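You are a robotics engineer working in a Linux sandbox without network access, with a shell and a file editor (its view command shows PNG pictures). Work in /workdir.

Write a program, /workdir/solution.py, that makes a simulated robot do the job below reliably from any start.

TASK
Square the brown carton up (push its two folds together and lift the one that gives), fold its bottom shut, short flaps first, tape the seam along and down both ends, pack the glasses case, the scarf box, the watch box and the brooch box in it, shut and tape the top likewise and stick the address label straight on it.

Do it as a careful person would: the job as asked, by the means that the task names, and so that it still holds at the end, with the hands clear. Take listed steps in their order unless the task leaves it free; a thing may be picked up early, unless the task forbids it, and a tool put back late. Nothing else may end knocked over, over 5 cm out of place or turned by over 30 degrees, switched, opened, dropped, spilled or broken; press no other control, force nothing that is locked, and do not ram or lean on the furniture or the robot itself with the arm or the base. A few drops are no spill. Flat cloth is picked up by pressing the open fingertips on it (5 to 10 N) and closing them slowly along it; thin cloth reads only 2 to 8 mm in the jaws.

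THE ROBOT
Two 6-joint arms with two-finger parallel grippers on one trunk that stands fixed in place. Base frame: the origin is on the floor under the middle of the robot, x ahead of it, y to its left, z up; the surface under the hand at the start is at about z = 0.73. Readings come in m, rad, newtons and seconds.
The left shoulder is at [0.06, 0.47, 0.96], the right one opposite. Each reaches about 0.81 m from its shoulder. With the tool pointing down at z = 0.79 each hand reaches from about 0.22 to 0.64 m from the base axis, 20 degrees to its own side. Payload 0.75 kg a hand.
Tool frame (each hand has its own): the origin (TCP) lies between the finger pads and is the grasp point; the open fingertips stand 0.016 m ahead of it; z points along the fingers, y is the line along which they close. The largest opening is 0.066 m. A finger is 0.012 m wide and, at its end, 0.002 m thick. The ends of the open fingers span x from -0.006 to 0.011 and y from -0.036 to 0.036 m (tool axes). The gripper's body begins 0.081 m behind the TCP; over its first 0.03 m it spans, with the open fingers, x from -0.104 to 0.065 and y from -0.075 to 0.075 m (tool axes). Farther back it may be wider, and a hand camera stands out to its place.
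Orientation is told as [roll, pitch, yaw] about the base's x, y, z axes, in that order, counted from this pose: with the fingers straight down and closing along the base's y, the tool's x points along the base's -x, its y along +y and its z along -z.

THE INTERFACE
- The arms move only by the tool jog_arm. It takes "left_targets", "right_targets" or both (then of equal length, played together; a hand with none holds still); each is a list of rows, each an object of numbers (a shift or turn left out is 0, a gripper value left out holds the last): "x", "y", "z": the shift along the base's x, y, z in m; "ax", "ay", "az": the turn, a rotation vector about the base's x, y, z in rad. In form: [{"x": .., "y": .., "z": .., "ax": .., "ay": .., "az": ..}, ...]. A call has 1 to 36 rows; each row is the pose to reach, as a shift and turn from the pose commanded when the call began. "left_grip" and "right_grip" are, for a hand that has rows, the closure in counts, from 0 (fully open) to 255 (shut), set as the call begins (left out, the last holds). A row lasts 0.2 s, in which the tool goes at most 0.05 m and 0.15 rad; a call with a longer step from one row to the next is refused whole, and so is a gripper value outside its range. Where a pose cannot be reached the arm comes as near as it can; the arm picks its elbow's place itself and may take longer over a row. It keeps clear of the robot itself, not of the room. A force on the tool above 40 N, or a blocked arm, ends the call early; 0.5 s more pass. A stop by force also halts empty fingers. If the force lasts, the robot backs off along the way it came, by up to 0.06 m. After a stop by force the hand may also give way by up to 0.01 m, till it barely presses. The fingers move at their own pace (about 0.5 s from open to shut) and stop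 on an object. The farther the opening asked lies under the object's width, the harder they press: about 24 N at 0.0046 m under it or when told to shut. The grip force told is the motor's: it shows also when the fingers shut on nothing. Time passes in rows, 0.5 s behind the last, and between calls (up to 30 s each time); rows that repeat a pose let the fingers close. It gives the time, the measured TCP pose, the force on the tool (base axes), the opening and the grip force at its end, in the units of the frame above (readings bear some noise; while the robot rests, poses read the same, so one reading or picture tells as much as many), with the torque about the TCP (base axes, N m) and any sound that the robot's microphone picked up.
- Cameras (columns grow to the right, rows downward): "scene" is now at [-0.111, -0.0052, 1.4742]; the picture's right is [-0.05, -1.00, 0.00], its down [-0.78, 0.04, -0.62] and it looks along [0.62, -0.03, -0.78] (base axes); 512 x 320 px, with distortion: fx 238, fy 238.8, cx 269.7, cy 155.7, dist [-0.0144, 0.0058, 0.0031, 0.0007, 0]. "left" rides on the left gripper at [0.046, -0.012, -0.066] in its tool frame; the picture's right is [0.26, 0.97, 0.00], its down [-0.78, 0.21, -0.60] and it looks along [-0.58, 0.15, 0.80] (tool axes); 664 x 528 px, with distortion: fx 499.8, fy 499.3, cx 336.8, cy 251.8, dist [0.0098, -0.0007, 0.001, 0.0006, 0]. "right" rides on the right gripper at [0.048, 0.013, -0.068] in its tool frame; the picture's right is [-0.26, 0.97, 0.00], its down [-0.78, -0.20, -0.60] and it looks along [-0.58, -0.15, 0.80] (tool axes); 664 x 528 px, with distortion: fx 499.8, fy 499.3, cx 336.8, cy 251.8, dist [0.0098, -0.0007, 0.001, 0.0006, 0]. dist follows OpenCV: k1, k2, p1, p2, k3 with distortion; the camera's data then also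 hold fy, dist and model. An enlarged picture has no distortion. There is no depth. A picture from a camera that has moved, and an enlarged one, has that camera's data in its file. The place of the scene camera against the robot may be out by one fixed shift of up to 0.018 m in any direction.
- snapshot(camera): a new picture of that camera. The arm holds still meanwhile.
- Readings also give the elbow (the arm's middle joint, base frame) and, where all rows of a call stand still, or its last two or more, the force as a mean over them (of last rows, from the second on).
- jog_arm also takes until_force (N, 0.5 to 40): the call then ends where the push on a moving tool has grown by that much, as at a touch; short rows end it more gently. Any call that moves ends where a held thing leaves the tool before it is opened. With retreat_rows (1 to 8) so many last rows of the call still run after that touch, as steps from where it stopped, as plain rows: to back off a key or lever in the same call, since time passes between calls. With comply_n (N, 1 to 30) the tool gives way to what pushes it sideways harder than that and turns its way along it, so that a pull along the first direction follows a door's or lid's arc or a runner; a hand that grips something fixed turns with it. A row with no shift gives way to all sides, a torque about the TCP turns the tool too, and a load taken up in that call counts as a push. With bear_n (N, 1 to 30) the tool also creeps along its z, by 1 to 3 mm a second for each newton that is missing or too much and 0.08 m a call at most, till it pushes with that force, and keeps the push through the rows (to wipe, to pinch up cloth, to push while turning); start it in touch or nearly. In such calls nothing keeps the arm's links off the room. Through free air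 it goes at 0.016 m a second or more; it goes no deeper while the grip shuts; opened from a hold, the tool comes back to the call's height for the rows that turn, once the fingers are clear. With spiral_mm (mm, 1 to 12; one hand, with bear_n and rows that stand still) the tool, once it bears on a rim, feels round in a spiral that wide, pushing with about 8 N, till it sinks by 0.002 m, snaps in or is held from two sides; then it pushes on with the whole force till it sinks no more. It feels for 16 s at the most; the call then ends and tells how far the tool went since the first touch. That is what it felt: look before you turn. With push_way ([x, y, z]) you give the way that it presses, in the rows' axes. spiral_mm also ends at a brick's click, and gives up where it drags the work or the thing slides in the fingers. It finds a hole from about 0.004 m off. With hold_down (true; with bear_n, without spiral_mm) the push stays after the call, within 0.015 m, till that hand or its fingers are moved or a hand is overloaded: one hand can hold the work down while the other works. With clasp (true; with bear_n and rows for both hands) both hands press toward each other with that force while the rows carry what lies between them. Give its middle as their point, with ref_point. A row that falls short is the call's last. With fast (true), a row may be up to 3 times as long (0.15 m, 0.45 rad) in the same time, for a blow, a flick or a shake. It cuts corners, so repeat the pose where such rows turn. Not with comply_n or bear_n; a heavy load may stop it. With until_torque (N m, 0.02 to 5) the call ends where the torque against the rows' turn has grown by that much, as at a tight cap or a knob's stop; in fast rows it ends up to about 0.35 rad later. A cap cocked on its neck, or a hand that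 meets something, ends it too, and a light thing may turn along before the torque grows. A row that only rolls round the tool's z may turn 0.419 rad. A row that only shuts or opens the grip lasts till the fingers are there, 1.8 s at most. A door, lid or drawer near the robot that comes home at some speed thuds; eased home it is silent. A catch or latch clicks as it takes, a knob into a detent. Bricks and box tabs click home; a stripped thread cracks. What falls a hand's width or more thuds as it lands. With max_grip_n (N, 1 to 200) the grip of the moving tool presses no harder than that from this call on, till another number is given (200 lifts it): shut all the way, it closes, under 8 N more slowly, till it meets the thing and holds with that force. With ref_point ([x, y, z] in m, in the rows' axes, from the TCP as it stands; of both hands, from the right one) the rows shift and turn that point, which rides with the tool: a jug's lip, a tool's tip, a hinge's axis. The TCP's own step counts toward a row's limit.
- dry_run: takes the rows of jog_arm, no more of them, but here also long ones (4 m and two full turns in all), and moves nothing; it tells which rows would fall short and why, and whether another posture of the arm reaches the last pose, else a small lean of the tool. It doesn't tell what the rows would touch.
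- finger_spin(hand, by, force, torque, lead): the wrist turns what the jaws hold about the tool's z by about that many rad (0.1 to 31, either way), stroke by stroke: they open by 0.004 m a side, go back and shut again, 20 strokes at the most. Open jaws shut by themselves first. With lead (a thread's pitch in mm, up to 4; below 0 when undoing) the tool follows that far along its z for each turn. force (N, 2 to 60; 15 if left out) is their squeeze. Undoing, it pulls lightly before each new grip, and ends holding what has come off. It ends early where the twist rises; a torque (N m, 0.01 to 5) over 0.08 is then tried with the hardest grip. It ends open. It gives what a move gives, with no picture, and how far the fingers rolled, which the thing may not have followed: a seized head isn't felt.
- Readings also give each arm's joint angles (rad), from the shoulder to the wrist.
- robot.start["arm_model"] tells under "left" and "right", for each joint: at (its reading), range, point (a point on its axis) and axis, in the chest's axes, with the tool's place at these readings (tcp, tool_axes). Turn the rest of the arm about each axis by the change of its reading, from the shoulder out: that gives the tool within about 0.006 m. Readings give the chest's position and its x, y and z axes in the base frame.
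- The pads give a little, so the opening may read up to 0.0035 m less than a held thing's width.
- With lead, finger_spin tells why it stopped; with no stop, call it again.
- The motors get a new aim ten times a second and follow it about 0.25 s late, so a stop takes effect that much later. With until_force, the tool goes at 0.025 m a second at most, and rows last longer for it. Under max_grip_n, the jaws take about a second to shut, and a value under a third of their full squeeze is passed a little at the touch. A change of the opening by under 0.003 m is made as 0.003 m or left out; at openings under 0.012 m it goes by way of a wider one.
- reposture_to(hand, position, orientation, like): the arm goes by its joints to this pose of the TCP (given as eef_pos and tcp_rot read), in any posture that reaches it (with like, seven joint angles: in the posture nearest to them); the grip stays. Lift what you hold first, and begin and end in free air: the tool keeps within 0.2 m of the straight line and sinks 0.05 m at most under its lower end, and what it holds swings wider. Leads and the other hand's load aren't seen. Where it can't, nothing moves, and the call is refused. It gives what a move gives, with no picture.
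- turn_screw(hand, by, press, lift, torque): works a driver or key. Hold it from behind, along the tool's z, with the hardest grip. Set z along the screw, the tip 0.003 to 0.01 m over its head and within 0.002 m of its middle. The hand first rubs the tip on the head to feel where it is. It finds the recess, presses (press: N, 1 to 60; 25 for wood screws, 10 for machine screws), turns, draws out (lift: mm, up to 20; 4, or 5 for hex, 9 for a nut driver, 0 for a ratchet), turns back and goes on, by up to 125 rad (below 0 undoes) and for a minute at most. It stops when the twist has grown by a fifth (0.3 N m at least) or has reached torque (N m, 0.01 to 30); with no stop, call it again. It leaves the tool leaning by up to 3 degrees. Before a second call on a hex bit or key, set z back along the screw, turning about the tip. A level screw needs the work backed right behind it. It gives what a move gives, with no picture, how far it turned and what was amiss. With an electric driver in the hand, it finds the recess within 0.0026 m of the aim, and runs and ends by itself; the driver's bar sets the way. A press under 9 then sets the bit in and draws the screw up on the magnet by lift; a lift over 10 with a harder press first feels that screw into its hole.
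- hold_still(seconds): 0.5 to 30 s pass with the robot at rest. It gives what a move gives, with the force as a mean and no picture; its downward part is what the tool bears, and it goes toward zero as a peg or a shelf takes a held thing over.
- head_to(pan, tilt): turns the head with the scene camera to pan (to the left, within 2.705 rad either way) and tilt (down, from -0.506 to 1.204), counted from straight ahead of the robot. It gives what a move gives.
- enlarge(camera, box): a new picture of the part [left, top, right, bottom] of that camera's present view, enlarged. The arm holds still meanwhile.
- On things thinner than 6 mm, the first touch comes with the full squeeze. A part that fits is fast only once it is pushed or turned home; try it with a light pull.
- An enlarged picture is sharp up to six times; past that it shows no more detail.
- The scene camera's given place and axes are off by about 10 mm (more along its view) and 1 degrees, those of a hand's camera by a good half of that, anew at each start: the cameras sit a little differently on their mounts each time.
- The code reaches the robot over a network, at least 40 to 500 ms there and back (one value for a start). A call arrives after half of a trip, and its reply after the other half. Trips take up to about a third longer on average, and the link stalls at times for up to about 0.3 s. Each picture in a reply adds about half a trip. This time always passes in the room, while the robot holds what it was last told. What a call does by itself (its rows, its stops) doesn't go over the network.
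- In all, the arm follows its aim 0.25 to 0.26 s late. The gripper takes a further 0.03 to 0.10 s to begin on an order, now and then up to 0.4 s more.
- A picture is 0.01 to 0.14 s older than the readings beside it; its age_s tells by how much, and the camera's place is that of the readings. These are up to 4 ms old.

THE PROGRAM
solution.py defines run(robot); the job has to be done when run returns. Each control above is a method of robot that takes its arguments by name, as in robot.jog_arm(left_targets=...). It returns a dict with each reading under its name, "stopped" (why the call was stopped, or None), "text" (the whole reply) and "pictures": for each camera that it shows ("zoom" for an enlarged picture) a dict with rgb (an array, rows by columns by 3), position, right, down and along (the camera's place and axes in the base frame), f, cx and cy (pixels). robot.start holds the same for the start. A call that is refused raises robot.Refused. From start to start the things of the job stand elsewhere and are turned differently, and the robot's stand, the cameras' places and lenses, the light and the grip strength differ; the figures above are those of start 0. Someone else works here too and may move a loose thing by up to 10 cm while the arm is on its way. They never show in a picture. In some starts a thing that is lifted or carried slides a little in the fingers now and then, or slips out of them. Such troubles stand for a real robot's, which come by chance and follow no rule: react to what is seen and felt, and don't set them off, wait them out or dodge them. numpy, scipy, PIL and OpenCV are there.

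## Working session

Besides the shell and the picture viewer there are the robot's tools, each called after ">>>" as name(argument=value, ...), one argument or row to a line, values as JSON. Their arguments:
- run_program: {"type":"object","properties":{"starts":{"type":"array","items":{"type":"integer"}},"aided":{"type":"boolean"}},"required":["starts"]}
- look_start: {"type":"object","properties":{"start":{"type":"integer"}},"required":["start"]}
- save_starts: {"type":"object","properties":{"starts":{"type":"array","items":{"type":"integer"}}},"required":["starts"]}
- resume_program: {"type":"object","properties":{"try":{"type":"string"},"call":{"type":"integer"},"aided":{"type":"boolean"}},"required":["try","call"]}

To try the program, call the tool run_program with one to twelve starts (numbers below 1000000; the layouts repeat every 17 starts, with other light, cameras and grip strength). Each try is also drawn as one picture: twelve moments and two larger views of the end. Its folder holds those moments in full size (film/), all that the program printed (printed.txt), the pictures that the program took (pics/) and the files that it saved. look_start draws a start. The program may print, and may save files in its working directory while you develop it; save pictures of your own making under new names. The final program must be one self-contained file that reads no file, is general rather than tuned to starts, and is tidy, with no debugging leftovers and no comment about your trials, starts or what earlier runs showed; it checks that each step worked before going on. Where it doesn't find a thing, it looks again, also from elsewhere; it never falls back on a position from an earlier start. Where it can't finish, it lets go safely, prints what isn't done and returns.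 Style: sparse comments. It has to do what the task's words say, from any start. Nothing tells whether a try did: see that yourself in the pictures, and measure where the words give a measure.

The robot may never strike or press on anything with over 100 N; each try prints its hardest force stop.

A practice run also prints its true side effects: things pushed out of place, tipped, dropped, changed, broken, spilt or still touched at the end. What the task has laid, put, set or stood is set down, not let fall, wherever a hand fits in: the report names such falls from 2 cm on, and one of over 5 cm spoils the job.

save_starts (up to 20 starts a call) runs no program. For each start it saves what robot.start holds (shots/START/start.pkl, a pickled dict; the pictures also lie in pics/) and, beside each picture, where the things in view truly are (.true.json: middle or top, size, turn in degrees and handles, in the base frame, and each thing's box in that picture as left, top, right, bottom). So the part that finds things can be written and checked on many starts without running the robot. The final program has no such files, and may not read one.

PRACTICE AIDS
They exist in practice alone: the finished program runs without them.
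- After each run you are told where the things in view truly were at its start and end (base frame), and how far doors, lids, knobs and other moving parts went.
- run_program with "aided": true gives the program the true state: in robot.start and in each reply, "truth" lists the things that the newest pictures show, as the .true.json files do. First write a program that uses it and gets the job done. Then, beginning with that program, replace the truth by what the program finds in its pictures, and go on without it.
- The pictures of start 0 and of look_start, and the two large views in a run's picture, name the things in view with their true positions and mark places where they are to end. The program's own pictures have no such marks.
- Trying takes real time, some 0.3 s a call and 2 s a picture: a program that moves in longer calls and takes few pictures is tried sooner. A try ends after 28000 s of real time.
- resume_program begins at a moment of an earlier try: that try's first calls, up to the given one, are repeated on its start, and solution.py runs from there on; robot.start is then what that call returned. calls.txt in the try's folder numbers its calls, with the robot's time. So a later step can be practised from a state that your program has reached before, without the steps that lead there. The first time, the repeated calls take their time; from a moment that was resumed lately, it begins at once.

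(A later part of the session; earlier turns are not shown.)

```bash
cd /workdir && cat src/70_pack.py src/80_label.py; cat dev/env.py; cat dev/mont.py
```

```text
# Packing

SLOTS = {"glasses case": (-0.035, 0.034), "scarf box": (-0.042, -0.034), "watch box": (0.07, -0.034), "brooch box": (0.078, 0.034)}
ITEM_GRIP = 8
FLOOR = TABLE + 2 * BOARD


def item_grasp(item, turned, tilt):
    """The hand on an item, leaning by tilt toward its camera's side."""
    R = rz(item.yaw + turned + np.pi) @ DOWN @ ry(tilt)
    return item.middle + Z * (item.height - 0.012) - 0.008 * R[:, 2], R


def fits(hand, pose, blocks, margin=0.004):
    """Whether the hand can come straight down to this pose."""
    return min(slack(hand, (pose[0] + Z * up, pose[1])) for up in (0, 0.07)) > 0.06 and clearance(hand, pose, blocks) > margin


def holds(item, blocks, hands=HANDS, tilts=sorted(range(-40, 35, 5), key=abs), margin=0.004):
    return ((hand, (turned, rad(tilt))) for tilt in tilts for turned in np.arange(0, 2 * np.pi, item.period) for hand in hands
            if fits(hand, item_grasp(item, turned, rad(tilt)), blocks, margin))


def packing_hold(item, blocks, margin=0.004):
    return next(holds(item, blocks, ["right"], (0, 10, 20)[::1 if item.length > 0.1 else -1], margin), None)


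def relay(rig, item):
    """A hand, its hold and a free place for the item, from where the right hand can pack it."""
    blocks = rig.others("table", item.name)
    grips = list(holds(item, blocks))
    places = [item.moved((x, y), a) for x in np.arange(rig.edge + 0.035, 0.47, 0.02) for y in np.arange(-0.02, 0.17, 0.02)
              for a in np.arange(8) * np.pi / 8] if grips else []
    places.sort(key=lambda p: norm((p.middle - vec(rig.edge + 0.07, 0.06, TABLE)) * (1, 0.7, 0)))
    for place in places:
        if place.skin()[:, 0].min() > rig.edge - 0.015 and gap_to_blocks(place.skin(), 0.016, blocks) > 0 and packing_hold(place, blocks, 0.01):
            for (hand, hold), flip in itertools.product(grips, (0, np.pi)):
                if fits(hand, item_grasp(place, hold[0] + flip, hold[1]), blocks, 0.006):
                    return hand, hold, item.moved(place.middle, place.yaw + flip)
    return None


def dragging(item, turned, tilt, move, share=0.0, up=0.0):
    """Both fingertips on an item's top, toward its trailing side, so that it does not tip."""
    point = item.middle + move * share - unit(move) * 0.007 + Z * (item.height + up)
    return tip_at(point, rz(item.yaw + turned + np.pi / 2) @ DOWN @ ry(tilt))


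def freeing(rig, items):
    """An item, a hand, its hold and a short drag after which the item can be taken."""
    for (far, margin), item in itertools.product(((0.03, 0.01), (0.05, 0.01), (0.08, 0.008), (0.12, 0.005), (0.05, 0.004)), items):
        blocks, skin = rig.others("table", item.name), item.skin()
        for move in sorted(RING * far, key=lambda m: m[0] + 0.3 * m[1]):
            gaps = [gap_to_blocks(skin + move * t, 0, blocks) for t in np.linspace(0, 1, 6)]
            if min(gaps) > min(gaps[0], 0.004) - 0.002 and item.middle[0] + move[0] > rig.edge + 0.04 \
                    and any(holds(item.moved(item.middle + move, item.yaw), blocks, margin=margin)):
                for tilt, turned, hand in itertools.product(rad((0, 10, -10, 15, -15, 20, -20)), (0, np.pi), HANDS):
                    if all(fits(hand, dragging(item, turned, tilt, move, t), blocks, 0.002) for t in (0, 1)):
                        return item, hand, (turned, tilt, move)
    return None


def hover_over(rig, hand, item, pose, opening):
    """Brings the hand over an item. Gives the item as the hand's camera sees it, if it is still there."""
    rig.park(HANDS[1 - HANDS.index(hand)])
    rig.go(hand, (pose[0] + Z * 0.06, pose[1]), grip=opening)
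    view = rig.look(hand)
    found = item_evidence(rig, view, item.name)
    seen = fit_item(view, found, item, 0.003, stay=40)[0]
    print("   hover", ((seen.middle - item.middle)[:2] * 1000).round(1), np.degrees(seen.yaw - item.yaw).round(1), vec(edge_match(view, found, seen.parts())).round(2))
    if min(edge_match(view, found, seen.parts()) - vec(0.85, 0.1)) < 0:
        seen = find_item(rig, item.name, item.middle, [hand])
        seen = seen.moved(seen.middle, item.yaw + wrap(seen.yaw - item.yaw, item.period))
    return seen if apart(seen, item) < 0.008 else None


def drag_free(rig, item, hand, hold):
    def tips(share, up=0.0, press=0.0):
        p, R = dragging(item, *hold, share, up)
        return pressing(hand, (p, R), (unit(hold[2]) * 0.4 * share - Z) * press, p + 0.016 * R[:, 2])

    if hover_over(rig, hand, item, tips(0), item.length * 0.45):
        rig.line(hand, tips(0, 0.01), speed=0.02)
        rig.settle(hand)
        rig.line(hand, tips(0), tips(0, 0, 4), tips(1, 0, 4), speed=0.007, rest=2)
        rig.note("dragged")
        rig.line(hand, tips(1), tips(1, 0.06), speed=0.012)


def corners_in_hand(item, hold):
    p, R = item_grasp(item, *hold)
    return (slab(item.middle, item.yaw, item.length, item.width, TABLE, TABLE + item.height) - p) @ R


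def slot_pose(box, item, hold):
    """The hand leans away from the walls: the long things go to the near end and the small ones to the far end."""
    along, across = SLOTS[item.name]
    small = along > 0
    R = turn(box.along * rad(12) * np.sign(across)) @ rz(box.yaw + np.pi * small) @ DOWN @ ry(max(hold[1], rad(21) * small))
    corners = corners_in_hand(item, hold) @ R.T
    point = box.at(along, across) - corners.mean(0)
    return vec(point[0], point[1], FLOOR + 0.004 - corners[:, 2].min()), R


def holding(rig, hand):
    return len(rig.load[hand]) > 0 and rig.width(hand) > 0.012


def take(rig, hand, item, hold):
    """Tells whether the item is in the hand."""
    item = hover_over(rig, hand, item, item_grasp(item, *hold), FULL)
    if not item:
        return False
    p, R = item_grasp(item, *hold)
    rig.line(hand, (p + Z * 0.03, R), speed=0.02)
    rig.settle(hand, within=0.0015)
    rig.line(hand, (p, R), speed=0.01, rest=1)
    rig.note("touch")
    if rig.pose(hand)[0][2] > p[2] + 0.007 or abs(rig.grip(hand, 0, rest=8, max_grip_n=ITEM_GRIP) - item.width) > 0.007:
        rig.grip(hand, FULL)
        rig.line(hand, (p + Z * 0.07, R), speed=0.02)
        return False
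    corners = corners_in_hand(item, hold)
    rig.load[hand] = [np.c_[[corners[[0, 1, 4, 5]].mean(0), corners.mean(0), corners[[2, 3, 6, 7]].mean(0)], np.full(3, 0.03)]]
    del rig.blocks[item.name]
    rig.line(hand, (p + Z * 0.07, R), speed=0.015)
    rig.note("lifted")
    return True


def let_go(rig, hand, item):
    if not holding(rig, hand):
        raise Failed(f"the {item.name} has left the hand")
    rig.grip(hand, min(item.width + 0.009, FULL), rest=3)
    rig.load[hand] = ()


def put_down(rig, hand, place, hold):
    p, R = item_grasp(place, *hold)
    rig.go(hand, (p + Z * 0.07, R), pace=0.7)
    rig.line(hand, (p + Z * 0.015, R), speed=0.015)
    rig.settle(hand)
    rig.line(hand, (p + Z * 0.001, R), speed=0.008)
    let_go(rig, hand, keep(rig, place))
    rig.line(hand, (p + Z * 0.07, R), speed=0.02)


def put_in(rig, item, hold):
    def over(box):
        p, R = slot_pose(box, item, hold)
        inward = box.at(0, 0) - box.at(*(SLOTS[item.name] * vec(0.4, 0.7)))
        return vec(p[0], p[1], box.rim + FLAP + 0.06) + inward, R

    box = approach(rig.things["carton"], lambda b: rig.go("right", over(b), pace=0.7), lambda b: find_box(rig, b))
    (high, _), (p, R) = over(box), slot_pose(box, item, hold)
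    rig.line("right", (high - Z * 0.02, R), speed=0.015)
    rig.settle("right")
    rig.line("right", (high - Z * 0.09, R), (p + Z * 0.05, R), speed=0.015)
    rig.settle("right")
    rig.line("right", (p, R), speed=0.008, rest=1)
    rig.note("in")
    if rig.pose("right")[0][2] > p[2] + 0.015:
        raise Failed(f"the {item.name} does not go down into the carton")
    let_go(rig, "right", item)
    del rig.things[item.name]
    rig.line("right", (p + Z * 0.04, R), (high - Z * 0.09, R), (high, R), speed=0.02)
    rig.note("out")


def carry(rig, item, hand, hold, place=None):
    """Takes an item to a place on the table or into the carton; after a hitch it is tried again or set back."""
    if not take(rig, hand, item, hold):
        return
    for goal in (place, place, item):
        try:
            return put_down(rig, hand, goal, hold) if goal else put_in(rig, item, hold)
        except Failed as trouble:
            if not holding(rig, hand):
                raise
            print("Carrying on:", trouble)
            rig.resync(hand)
            rig.shift(hand, Z * max(0.97 - rig.aim[hand][0][2], 0), speed=0.02)
    raise Failed(f"the {item.name} cannot be set down")


def seen_inside(rig, name):
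    box = rig.things["carton"]
    inside = [slab(box.middle, box.yaw, LONG, SHORT, TABLE, box.rim)]
    view = rig.peer("right", box.at(0, 0, -WALL), [box.at(*at) for at in ((0, 0, 0.22), (-0.03, -0.03, 0.22), (0, -0.06, 0.25))])
    rig.park("right")
    return bool(view and patches(view, item_evidence(rig, view, name) * outline(view, inside), FLOOR + 0.03, 0.0008))


def items_left(rig):
    """Looks for the items that have not been packed. One that has slipped from the hand may lie in the carton."""
    view = rig.zoom(vec(0.43, 0.1, TABLE), 3)
    for name in [n for n in ITEMS if n in rig.things]:
        item = spot_item(rig, view, name)
        if item:
            keep(rig, item)
        elif name not in rig.blocks and seen_inside(rig, name):
            del rig.things[name]
        else:
            find_item(rig, name, rig.things[name].middle, HANDS)
    return sorted((rig.things[n] for n in ITEMS if n in rig.things), key=lambda i: norm(i.middle - vec(rig.edge + 0.04, 0.05, TABLE)))


def pack_next(rig, items):
    """Only the right hand reaches into the carton, so far items are first set nearer, and hemmed ones are first drawn free."""
    for item in items:
        plan = packing_hold(item, rig.others("table", item.name))
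        if plan:
            print("pack", item.name, np.degrees(plan[1]))
            return carry(rig, item, *plan)
    for item in items:
        plan = relay(rig, item)
        if plan:
            print("relay", item.name, plan[0], np.degrees(plan[1]), plan[2].middle, np.degrees(plan[2].yaw))
            carry(rig, item, *plan)
            return rig.park(plan[0])
    plan = freeing(rig, items)
    if plan:
        print("drag", plan[0].name, plan[1], plan[2][2][:2] * 100)
        drag_free(rig, *plan)
        return rig.park(*HANDS)
    box, aside = rig.things["carton"], free_place(rig, 0.39, -0.32, 0, LOW_RIM)
    if apart(box, aside) < 0.03:
        raise Failed("there is no way to take the " + " or the ".join(i.name for i in items))
    print("slide", "aside")
    return slide(rig, box, aside, (-1, 0))


def pack(rig):
    for _ in range(20):
        if not set(ITEMS) & set(rig.things):
            return
        items = items_left(rig)
        if items:
            pack_next(rig, items)
    raise Failed("the items cannot all be taken")


# Labelling

LABEL = "address label"
LABEL_ASIDE = 0.04


def label_pinch(label, skew, back=0.0, up=0.0):
    """The left hand with its jaws over and under the near end of a level label, whose cross axis stays level in them."""
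    R = rz(label.yaw) @ ry(rad(28)) @ rz(skew) @ facing(X, Y)
    p, R = tip_at(label.middle - heading(label.yaw) * (label.length / 2 - 0.013 + back) + Z * (label.height + up), R)
    return p - R[:, 0] * 0.0025, R


def label_place(box):
    return Item(LABEL, box.at(0, LABEL_ASIDE), box.yaw, (*SIZES[LABEL][:2], box.rim + BOARD - TABLE))


def peel_label(rig, skew):
    """Takes the label by its overhanging end and lifts it off its feeder."""
    for up in (-0.002, 0, -0.004):
        label = approach(rig.things[LABEL], lambda seen: rig.go("left", label_pinch(seen, skew, 0.05, 0.005), grip=0.03),
                         lambda seen: find_item(rig, LABEL, seen.middle, ["left"]))
        rig.line("left", label_pinch(label, skew, 0.025, up), speed=0.02)
        rig.settle("left", within=0.001)
        rig.line("left", label_pinch(label, skew, 0, up), speed=0.01, rest=1)
        rig.grip("left", 0, rest=5, max_grip_n=200)
        lshow(rig, "shut")
        rig.line("left", label_pinch(label, skew, 0, 0.03), label_pinch(label, skew, 0.01, 0.1), speed=0.01)
        rig.load["left"] = [vec([(0, -0.03, 0.06, 0.05)])]
        lshow(rig, "up")
        rig.go("left", label_pinch(label_place(rig.things["carton"]), skew, -0.028, 0.1), pace=0.6)
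        view = rig.zoom(label.middle, 4)
        if item_evidence(rig, view, LABEL)[outline(view, label.parts()) > 0].mean() < 0:
            return
        rig.load["left"] = ()
    raise Failed("the label does not come off its feeder")


def stick_label(rig):
    def press(along, up, force=0.0):
        point = place.middle + box.along * along + Z * (place.height + up)
        return pressing("right", tip_at(point, facing(-Z, box.along)), -Z * force, point)

    def lay(back, up):
        return label_pinch(place, skew, back, up)

    label, box = find_item(rig, LABEL, rig.things[LABEL].middle, HANDS), find_box(rig, rig.things["carton"], free=HANDS)
    skew = max(rad(np.arange(-25, 6, 5)), key=lambda s: min(slack("left", label_pinch(at, s, *off)) for at in (label, label_place(box))
                                                            for off in ((0, 0), (0.05, 0), (0, 0.1))))
    print("skew", np.degrees(skew))
    peel_label(rig, skew)
    box = find_box(rig, box)
    place = label_place(box)
    rig.line("left", lay(-0.028, 0.075), speed=0.01)
    rig.settle("left", within=0.001)
    mark(rig, "label hangs")
    rig.peer("right", place.middle + Z * (place.height + 0.04), [box.at(a, c, u) for a, c, u in ((0.16, 0.02, 0.17), (0.14, -0.04, 0.17))])
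    lshow(rig, "hangs")
    rig.line("left", lay(-0.026, 0.062), lay(-0.016, 0.045), lay(-0.005, 0.025), lay(0, 0.008), speed=0.005, rest=1)
    rig.go("right", press(0.04, 0.04), grip=0.045)
    rig.settle("right")
    rig.line("right", press(0.04, 0), press(0.04, 0, 6), speed=0.008, rest=3)
    lshow(rig, "pressed")
    rig.line("left", lay(0, 0.012), grip=0.008, rest=3)
    rig.load["left"] = ()
    rig.line("left", lay(0.03, 0.012), speed=0.005, rest=1)
    rig.line("left", lay(0.05, 0.06), speed=0.02)
    rig.park("left")
    for along in (0.02, 0, -0.02, -0.04):
        rig.line("right", press(along + 0.02, 0.008), press(along, 0.008), press(along, 0), press(along, 0, 6), speed=0.01, rest=2)
    rig.line("right", press(-0.04, 0), press(-0.04, 0.06), speed=0.02)
    rig.park("right")
    lshow(rig, "done")
    place = label_place(find_box(rig, box))
    view = rig.zoom(place.middle + Z * place.height, 5)
    seen, (alike, _), _ = fit_item(view, item_evidence(rig, view, LABEL), place)
    print("label", alike, (seen.middle - place.middle) * 1000, np.degrees(seen.yaw - place.yaw))
    if alike < 0.8 or abs(seen.yaw - place.yaw) > rad(5):
        raise Failed("the label does not lie flat and straight on the carton")
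"""dev harness: loads src/*.py into this namespace and adds state saving and truth"""
import glob,os,pickle,time,sys
for _f in sorted(glob.glob('/workdir/src/*.py')): exec(compile(open(_f).read(),_f,'exec'))
np.set_printoptions(precision=3,suppress=True,linewidth=170)
deg=np.degrees
class Spy:
    def __init__(s,robot):
        s._r=robot; s.start=robot.start; s.Refused=robot.Refused; s.n=0; s.truth={}; s.fresh={}; s.last=robot.start; s.log=[]; s._take(robot.start)
    def _take(s,r):
        if 'left_eef_pos' in r: s.last=r
        for t in r.get('truth') or []: s.truth[t['name']]=t
        if r.get('truth') and r.get('pictures'): s.fresh={t['name']:t for t in r['truth']}
    def __getattr__(s,k):
        f=getattr(s._r,k)
        def g(**kw):
            s.n+=1
            try: r=f(**kw)
            except s.Refused as e: print(f'   [{s.n}] REFUSED {k}',str(e)[:200]); raise
            s._take(r)
            extra=[l for l in r['text'].split('\n') if l and not l.startswith(('time','left_','right_','chest','head','left joints','right joints','stops so far','hardest'))]
            if extra and k not in('snapshot','enlarge','head_to'): print(f'   [{s.n}]>>',' | '.join(extra).replace('the force on the tool changed by as much as was asked; the commanded pose now lies on the row\'s line, as far along as the tool got','touch')[:200])
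            if r.get('stopped') and 'left_force' in r: print('     F',r['left_force'],r['right_force'],'qL',r['left_joint angles'],'qR',r['right_joint angles'])
            return r
        return g
def _key(r): return vec(r['time'],*r['left_eef_pos'],*r['right_eef_pos'])
def mark(rig,name):
    spy=rig.robot; rig.now=spy.hold_still(seconds=0.5)
    d={k:v for k,v in rig.__dict__.items() if k!='robot'}
    pickle.dump((d,spy.n,spy.truth),open('/workdir/state/%s.pkl'%'_'.join(map(str,_key(rig.now))),'wb')); print(f'MARK {name} call {spy.n} t={rig.now["time"]}')
def begin(robot,cls=None):
    spy=Spy(robot); cls=cls or Rig
    if robot.start['time']==0: return cls(spy)
    me=_key(robot.start); c=[]
    for f in glob.glob('/workdir/state/*.pkl'):
        d=abs(vec([float(x) for x in os.path.basename(f)[:-4].split('_')])-me)
        if d[1:].max()<0.006 and d[0]<30: c.append((round(d[1:].max()*1000+d[0],1),-os.path.getmtime(f),f))
    d,spy.n,t=pickle.load(open(min(c)[2],'rb')); spy.truth={**t,**spy.truth}; print('resumed, mismatch',min(c)[0])
    rig=cls.__new__(cls); rig.__dict__.update(d); rig.robot=spy; rig.now=robot.start
    rig.rips=getattr(rig,'rips',0)
    if 'drift' not in d:
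        rig.drift={h:np.zeros(6) for h in HANDS}; rig.trim={h:np.zeros(6) for h in HANDS}; rig.weight={h:(0.,np.zeros(3)) for h in HANDS}
    return rig
def say(rig,tag='',hs=HANDS):
    for h in hs:
        p,R=rig.pose(h)
        print(f"[{rig.robot.n}] {tag} {h[0]} p={p} e={((p-rig.aim[h][0])*1000).round()} er={deg(rotvec(R@rig.aim[h][1].T)).round()} F={vec(rig.now[h+'_force']).round()} w={rig.width(h)}".replace(". "," ").replace(".]","]").replace("  "," "))
def cframe(rig):
    """carton centre and axes (to left wall, to back wall, to top) from the newest truth"""
    T={k.replace('brown carton','').strip():v for k,v in rig.robot.fresh.items() if k.startswith('brown carton')}
    M={'':(0,-.0867,0),'back wall':(0,.0867,0),'left wall':(.1218,0,0),'right wall':(-.1218,0,0)}
    a=[];w=[]
    for k,v in M.items():
        if k in T: a.append(v); w.append(T[k]['centre'])
    for s,m in (('front',(0,-.0867,.051)),('back',(0,.0867,.051)),('left',(.1218,0,.047)),('right',(-.1218,0,.047))):
        for e,g in (('top',1),('bottom',-1)):
            k=f'{s} {e} flap'
            if k in T: a.append((m[0],m[1],m[2]*g)); w.append(T[k]['pivot'])
    if len(a)<3: return np.zeros(3),np.eye(3)
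    a=vec(a);w=vec(w); R=Rotation.align_vectors(w-w.mean(0),a-a.mean(0))[0].as_matrix()
    return w.mean(0)-R@a.mean(0),R
def cshow(rig,tag=''):
    c,R=cframe(rig); o=[]; F=rig.robot.fresh
    for n in ('left wall','left bottom','right bottom','front bottom','back bottom','left top','right top','front top','back top'):
        t=F.get('brown carton '+n+('' if 'wall' in n else ' flap'))
        if n=='left wall' and not t: t=F.get('brown carton right wall')
        o.append('%.0f'%t['now'] if t else '?')
    print(f'{tag}:',f'c={c} long={R[:,0].round(2)} up={R[:,2].round(2)}' if o[0]=='?' or abs(float(o[0])-90)<15 else '',f'wall {o[0]} B',*o[1:5],'T',*o[5:]); return c,R
def _note(rig,tag,times=2.2):
    rig.zoom(vec(0.42,-0.17,0.87),times)
    if tag in('touch','lifted','in','dragged'): print(tag,end=' ')
    else: cshow(rig,tag)
    if getattr(rig,'verbose',1): say(rig,'')
    if tag in('touch','lifted','in','out','dragged'):
        h=[h for h in HANDS if norm(rig.aim[h][0]-PARK[h][0])>.05]; say(rig,'',h)
        near=[t for n,t in rig.robot.fresh.items() if n in ITEMS and h and norm(vec(t['centre'])-rig.pose(h[0])[0])<.1]
        if tag in('lifted','in'): print('     ',*[f"{t['name'][:5]} {t['centre']} {t['yaw']} tilt {t['tilt']}" for t in near])
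Rig.note=_note
def now(rig,n):
    t=rig.robot.fresh.get('brown carton '+n) or rig.robot.truth.get('brown carton '+n); return t['now']
def gshow(rig,box,tag=''):
    rig.zoom(box.at(0,0,0.03),2.0)
    g=rig.robot.fresh.get('red tape gun')
    o,G=rig.gun; p,R=rig.pose('right'); B=np.c_[box.along,box.across,Z]; t=''
    if g:
        d=unit(vec(g['centre'])-g['handles'][0]); dl=(R@G).T@d
        A=Rotation.align_vectors([d,(R@G)[:,2]],[unit(vec(.0934,.017,0)),Z],[np.inf,1])[0].as_matrix()
        ro=vec(g['handles'][0])+A@vec(.234,-.032,0); c,C=cframe(rig)
        al=C[:,0]*np.sign(C[:,0]@box.along); up=C[:,2]*np.sign(C[2,2]); T=np.c_[al,np.cross(up,al),up]
        t=f"TRUE {((T.T@(ro-c)-Z*.0505)*1000).round()} twist {deg(np.arctan2(dl[1],dl[0])-np.arctan2(0.017,0.0934)):.1f} droop {-deg(dl[2]):.1f} tilt {g['tilt']} hand {deg(np.arccos(A[2,2])):.0f}"
    print(f"   {tag} n {(B.T@(p+R@o-box.at(0,0))*1000).round()} {t}".replace(". "," ").replace(".]","]"))
def true_feeder(rig):
    l=rig.robot.truth['address label']; a=rad(l['yaw']); f=vec(l['centre'])+heading(a+np.pi/2)*0.026
    return [block(f,a,.06,.059,.805),block(l['centre'],a,.038,.057,.806)]
def ishow(rig):
    for n in SIZES:
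        t=rig.robot.fresh.get(n)
        if t: print('   ',n[:5],t['centre'],t['yaw'],t['tilt'],end=';')
    print()
def lshow(rig,tag,cam='left'):
    p,R=rig.pose(cam); rig.zoom(p+R[:,2]*0.05,5); l=rig.robot.fresh.get('address label')
    print(tag,'tip',p+R[:,2]*.016,'w',rig.width('left'),l and (l['centre'],l['yaw'],l['tilt'],l['foot_top_z']))

_search=Rig.search
def _s(rig,what,spot,point,times,free=()):
    n=[0]
    def sp(v):
        n[0]+=1; r=spot(v)
        if not r: print(f'   [{rig.robot.n}] miss {what} #{n[0]}',getattr(env_last,'v',''))
        return r
    r=_search(rig,what,sp,point,times,free)
    if what=='carton' and getattr(rig,'showfit',1) and not rig.gun: print(f'   fit {r.middle[:2]} {deg(r.yaw):.0f}',r.flaps.round() if hasattr(r,'flaps') else round(deg(r.angle)),env_last.v)
    return r
Rig.search=_s
class env_last: v=''
_likeness=likeness
def likeness(*a):
    r=_likeness(*a); env_last.v=vec(r).round(3); return r
_edge_match=edge_match
def edge_match(*a):
    r=_edge_match(*a); env_last.v=vec(r).round(3); env_last.all.append(env_last.v[0]); return r
env_last.all=[]
import sys,glob,os
from PIL import Image,ImageDraw
# usage: mont.py run cols width pat... 
run=sorted(glob.glob('/workdir/runs/*'))[-1] if sys.argv[1]=='-' else sorted(glob.glob(f'/workdir/runs/{sys.argv[1]}*'))[0]
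cols=int(sys.argv[2]);w=int(sys.argv[3]);fs=[]
for p in sys.argv[4:]: fs+=sorted(f for f in glob.glob(f'{run}/{p}') if f.endswith(('png','jpg')))
ims=[Image.open(f).convert('RGB') for f in fs]
ims=[i.resize((w,int(i.height*w/i.width)),Image.LANCZOS) for i in ims]
rows=[ims[i:i+cols] for i in range(0,len(ims),cols)]
W=Image.new('RGB',(w*min(cols,len(ims)),sum(max(i.height for i in r) for r in rows)));y=0;k=0
for r in rows:
    for j,i in enumerate(r):
        ImageDraw.Draw(i).text((3,3),os.path.basename(fs[k])[:-4],fill=(0,255,255));W.paste(i,(j*w,y));k+=1
    y+=max(i.height for i in r)
W.save('/workdir/v/a.png');print(run,len(fs),W.size)
```

```bash
cd /workdir; ls runs/091_start0 runs/091_start0/* | head -60
```

```text
runs/091_start0/calls.txt
runs/091_start0/film.png
runs/091_start0/log.txt
runs/091_start0/printed.txt
runs/091_start0/solution.py

runs/091_start0:
calls.txt
film
film.png
log.txt
pics
printed.txt
solution.py

runs/091_start0/film:
00_0s.png
01_20s.png
02_39s.png
03_71s.png
04_95s.png
05_130s.png
06_166s.png
07_209s.png
08_246s.png
09_310s.png
10_363s.png
11_428s.png

runs/091_start0/pics:
000_left.json
000_left.png
000_right.json
000_right.png
000_scene.json
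000_scene.png
006_scene.json
006_scene.png
007_zoom.json
007_zoom.png
008_zoom.json
008_zoom.png
010_left.json
010_left.png
014_left.json
014_left.png
016_left.json
016_left.png
019_left.json
019_left.png
025_left.json
025_left.png
027_left.json
027_left.png
032_right.json
032_right.png
034_right.json
034_right.png
037_right.json
037_right.png
```

```bash
cd /workdir && sed -n '/MARK longs/,$p' runs/091_start0/log.txt | cut -c1-200; echo ======; sed -n '/MARK longs/,$p' runs/091_start4/log.txt | cut -c1-250; echo =====;  sed -n '/MARK top_longs/,$p' runs/091_start9/log.txt | cut -c1-250;  echo =====;  sed -n '/MARK bottom_shorts/,$p' runs/091_start2/log.txt | cut -c1-250
```

```text
MARK longs cpu 1 call 137 t=265.9
MARK gun cpu 0 call 147 t=284.7
   hold [-6.9 -7.2] 8.5 match 0.80 0.65
   on n [117   2 -35] TRUE [137  15 -40] twist 3.4 droop 3.1 tilt 93 hand 93
   up n [116   4 -12] TRUE [139  16 -16] twist 4.0 droop 3.0 tilt 94 hand 93
   on n [116  10 -33] TRUE [137  27 -39] twist 3.6 droop 4.7 tilt 95 hand 95
   up n [116  10 -12] TRUE [138  28 -18] twist 3.7 droop 4.7 tilt 95 hand 94
   [172]>> heard: rip
   on n [115  -5 -33] TRUE [137  13 -39] twist 3.7 droop 5.0 tilt 95 hand 94
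   [174]>> heard: rip
   up n [114  -6 -11] TRUE [137  11 -15] twist 4.1 droop 4.8 tilt 95 hand 94
   lead -0.009924097927793696
   [176]>> heard: rip, rip
   give 6.5
   give 6.2
   hold [0. 4.] -0.0 match 0.93 0.61
    n [70  7 22] TRUE [89 10 17] twist 2.9 droop 0.5 tilt 98 hand 97
   [185]>> heard: rip
   give 5.8
   hold [-0.  -0.2] 0.1 match 0.89 0.49
    n [25 -8 21] TRUE [45 -6 15] twist 2.9 droop 0.2 tilt 92 hand 92
   [191]>> heard: rip
   [195]>> heard: rip
   give 4.4
   hold [-0.  -3.1] 0.1 match 0.87 0.52
    n [-38 -14  20] TRUE [-21 -12  15] twist 1.9 droop 1.0 tilt 90 hand 90
   [201]>> heard: rip
   [202]>> heard: rip
   give 6.3
   [204]>> heard: rip
   give 5.8
   hold [-0.   2.7] 0.0 match 0.89 0.56
    n [-93   3  21] TRUE [-81   4  16] twist 0.3 droop 1.4 tilt 96 hand 96
   [208]>> heard: rip
   edge n [-151   -7   17] TRUE [-139   -8   12] twist 0.6 droop 1.1 tilt 93 hand 93
   hold [ 0.  -0.7] 0.2 match 0.86 0.39
    n [-164   -1    9] TRUE [-153    0    3] twist 0.5 droop 2.2 tilt 91 hand 92
   before n [-149   -2  -19] TRUE [-144   -0  -26] twist -3.9 droop 2.7 tilt 92 hand 91
   on n [-129    0   -4] TRUE [-141  -43  -26] twist -8.9 droop -10.2 tilt 101 hand 87
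   before n [-150    6  -19] TRUE [-159  -39  -33] twist -6.5 droop -10.1 tilt 98 hand 86
   on n [-129    6   -3] TRUE [-143  -40  -26] twist -9.3 droop -10.7 tilt 100 hand 87
   before n [-150   -5  -19] TRUE [-158  -53  -33] twist -6.5 droop -11.0 tilt 98 hand 86
   on n [-129   -5   -4] TRUE [-142  -55  -29] twist -9.4 droop -11.4 tilt 100 hand 86
   down n [-128   -8  -30] TRUE [-142  -57  -55] twist -9.4 droop -11.3 tilt 100 hand 87
   [237]>> heard: snap
   [239]>> heard: thud | stopped in row 35 (right hand): the held thing left the tool; the commanded pose is now the measured one
     F [-1.4, -0.9, 2.4] [1.4, 0.4, 0.4] qL [0.822, 1.166, 0.0, 0.229, 0.536, 1.286, 2.279] qR [0.354, -0.396, 0.0, 1.967, -0.798, 1.051, 1.995]
FAILED in tape stopped in row 35 (right hand): the held thing left the tool; the commanded pose is now the measured one ['tape:27', 'tape_seam:257', 'go:236', 'travel:229', 'follow:137']
failed: c=[ 0.417 -0.166  0.866] long=[-0.95  0.32 -0.  ] up=[-0. -0. -1.] wall 89 B 90 ? 90 90 T 0 ? 2 -1
======
MARK longs cpu 1 call 134 t=245.1
   [141]>> stopped in row 5 (right hand): the held thing left the tool; the commanded pose is now the measured one
     F [0.6, -2.0, 5.3] [-1.6, 0.0, -0.1] qL [1.103, 0.815, 0.0, 0.876, 0.089, 0.719, -0.096] qR [-0.059, 0.649, 0.0, 1.716, 0.012, 0.77, 2.84]
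FAILED in gun stopped in row 5 (right hand): the held thing left the tool; the commanded pose is now the measured one ['gun:23', 'fetch_gun:80', 'grip:153', 'line:147', 'follow:137']
failed: c=[ 0.416 -0.18   0.866] long=[-0.92  0.4   0.  ] up=[-0.  0. -1.] wall 88 B 90 90 90 90 T 0 ? ? -2
=====
MARK top_longs cpu 1 call 584 t=1152.5
FAILED in gun the tape gun cannot be taken ['gun:23', 'fetch_gun:89']
failed: c=[ 0.415 -0.167  0.782] long=[ 0.91 -0.41  0.  ] up=[-0.  0.  1.] wall 91 B 90 ? 90 90 T 90 90 90 90
=====
MARK bottom_shorts cpu 2 call 119 t=244.2
   fit [ 0.416 -0.172] -22 [88.  0. 88.  0.] [0.958 0.794]
folded: c=[ 0.447 -0.139  0.866] long=[-0.92  0.4   0.  ] up=[-0. -0. -1.] wall 88 B 90 90 7 90 T ? ? -0 3
   fit [ 0.461 -0.137] -21 [90. 90. 90. 90.] [0.938 0.74 ]
held: c=[ 0.396 -0.119  0.866] long=[-0.96  0.28  0.  ] up=[ 0.  0. -1.] wall 92 B 90 90 8 90 T ? ? 3 4
   fit [ 0.405 -0.114] -16 [90. 90. 90. 90.] [0.985 0.648]
MARK longs cpu 1 call 135 t=277.0
FAILED in gun the tape gun cannot be taken ['gun:23', 'fetch_gun:89']
failed: c=[ 0.394 -0.121  0.866] long=[-0.96  0.28 -0.  ] up=[ 0.  0. -1.] wall 92 B 90 90 8 90 T ? ? 4 2
```

```bash
cd /workdir && for s in 2 4 9; do echo start $s; tail -n 32 runs/091_start$s/calls.txt | cut -c1-200; ls runs/091_start$s/pics/*.png | tail -8 | xargs -n1 basename | tr '\n' ' '; grep -i -A3 "tape gun" runs/091_start$s/printed.txt | cut -c1-300 | head; done
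```

```text
start 2
135 277.0 s hold_still
136 279.6 s jog_arm
137 279.9 s enlarge
138 281.4 s jog_arm
139 282.8 s jog_arm
140 284.4 s jog_arm
141 288.4 s jog_arm
142 289.8 s reposture_to
143 291.4 s jog_arm
144 293.3 s jog_arm
145 298.8 s jog_arm
146 304.1 s jog_arm
147 304.4 s enlarge
148 305.9 s jog_arm
149 307.3 s jog_arm
150 308.8 s jog_arm
151 312.8 s jog_arm
152 314.3 s reposture_to
153 315.8 s jog_arm
154 317.8 s jog_arm
155 323.2 s jog_arm
156 328.7 s jog_arm
157 328.9 s enlarge
158 330.5 s jog_arm
159 331.8 s jog_arm
160 333.3 s jog_arm
161 337.8 s jog_arm
162 338.7 s reposture_to
163 340.3 s jog_arm
164 342.2 s jog_arm
165 347.6 s jog_arm
166 347.9 s enlarge
152_zoom.png 153_zoom.png 161_zoom.png 162_zoom.png 165_zoom.png 177_zoom.png 188_zoom.png 198_zoom.png FAILED in gun the tape gun cannot be taken ['gun:23', 'fetch_gun:89']
start 4
111 206.7 s jog_arm
112 208.5 s jog_arm
113 212.9 s jog_arm
114 212.9 s enlarge
115 214.5 s jog_arm
116 215.5 s jog_arm
117 215.5 s enlarge
118 216.9 s hold_still
119 222.3 s jog_arm
120 226.5 s jog_arm
121 226.6 s enlarge
122 227.9 s jog_arm
123 233.3 s jog_arm
124 233.3 s enlarge
125 233.4 s enlarge
126 237.3 s jog_arm
127 238.3 s jog_arm
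128 239.3 s jog_arm
129 240.2 s jog_arm
130 241.8 s jog_arm
131 243.6 s jog_arm
132 243.6 s enlarge
133 243.7 s enlarge
134 245.1 s hold_still
135 247.7 s jog_arm
136 247.8 s enlarge
137 249.0 s jog_arm
138 250.2 s jog_arm
139 251.2 s jog_arm
140 252.5 s jog_arm
141 256.2 s jog_arm
142 256.2 s enlarge
142_zoom.png 146_zoom.png 150_zoom.png 151_zoom.png 159_zoom.png 160_zoom.png 163_zoom.png 170_zoom.png start 9
591 1161.7 s jog_arm
592 1165.3 s jog_arm
593 1166.3 s reposture_to
594 1167.9 s jog_arm
595 1169.8 s jog_arm
596 1175.3 s jog_arm
597 1180.7 s jog_arm
598 1180.9 s enlarge
599 1182.5 s jog_arm
600 1182.7 s enlarge
601 1184.3 s jog_arm
602 1185.8 s jog_arm
603 1187.0 s jog_arm
604 1188.6 s jog_arm
605 1192.2 s jog_arm
606 1193.3 s reposture_to
607 1194.9 s jog_arm
608 1196.9 s jog_arm
609 1202.3 s jog_arm
610 1207.8 s jog_arm
611 1208.0 s enlarge
612 1209.6 s jog_arm
613 1209.9 s enlarge
614 1211.5 s jog_arm
615 1212.8 s jog_arm
616 1214.4 s jog_arm
617 1218.2 s jog_arm
618 1219.2 s reposture_to
619 1220.8 s jog_arm
620 1222.8 s jog_arm
621 1228.2 s jog_arm
622 1228.5 s enlarge
637_zoom.png 640_zoom.png 642_zoom.png 652_zoom.png 654_zoom.png 666_zoom.png 668_zoom.png 677_zoom.png FAILED in gun the tape gun cannot be taken ['gun:23', 'fetch_gun:89']
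```

```bash
cd /workdir && python dev/mont.py 091_start2 3 520 'pics/165_zoom.png' 'pics/177_zoom.png' 'pics/188_zoom.png' 'film/09*' 'film/10*' 'film/11*' && cp v/a.png v/b.png; python dev/mont.py 091_start4 3 520 'pics/163_zoom.png' 'pics/170_zoom.png' 'film/11*'; cat runs/091_start4/printed.txt | cut -c1-400 | head -30
```

```text
/workdir/runs/091_start2 6 (1560, 650)
/workdir/runs/091_start4 3 (1560, 325)
MARK longs cpu 1 call 134 t=245.1
FAILED in gun stopped in row 5 (right hand): the held thing left the tool; the commanded pose is now the measured one ['gun:23', 'fetch_gun:80', 'grip:153', 'line:147', 'follow:137']
```

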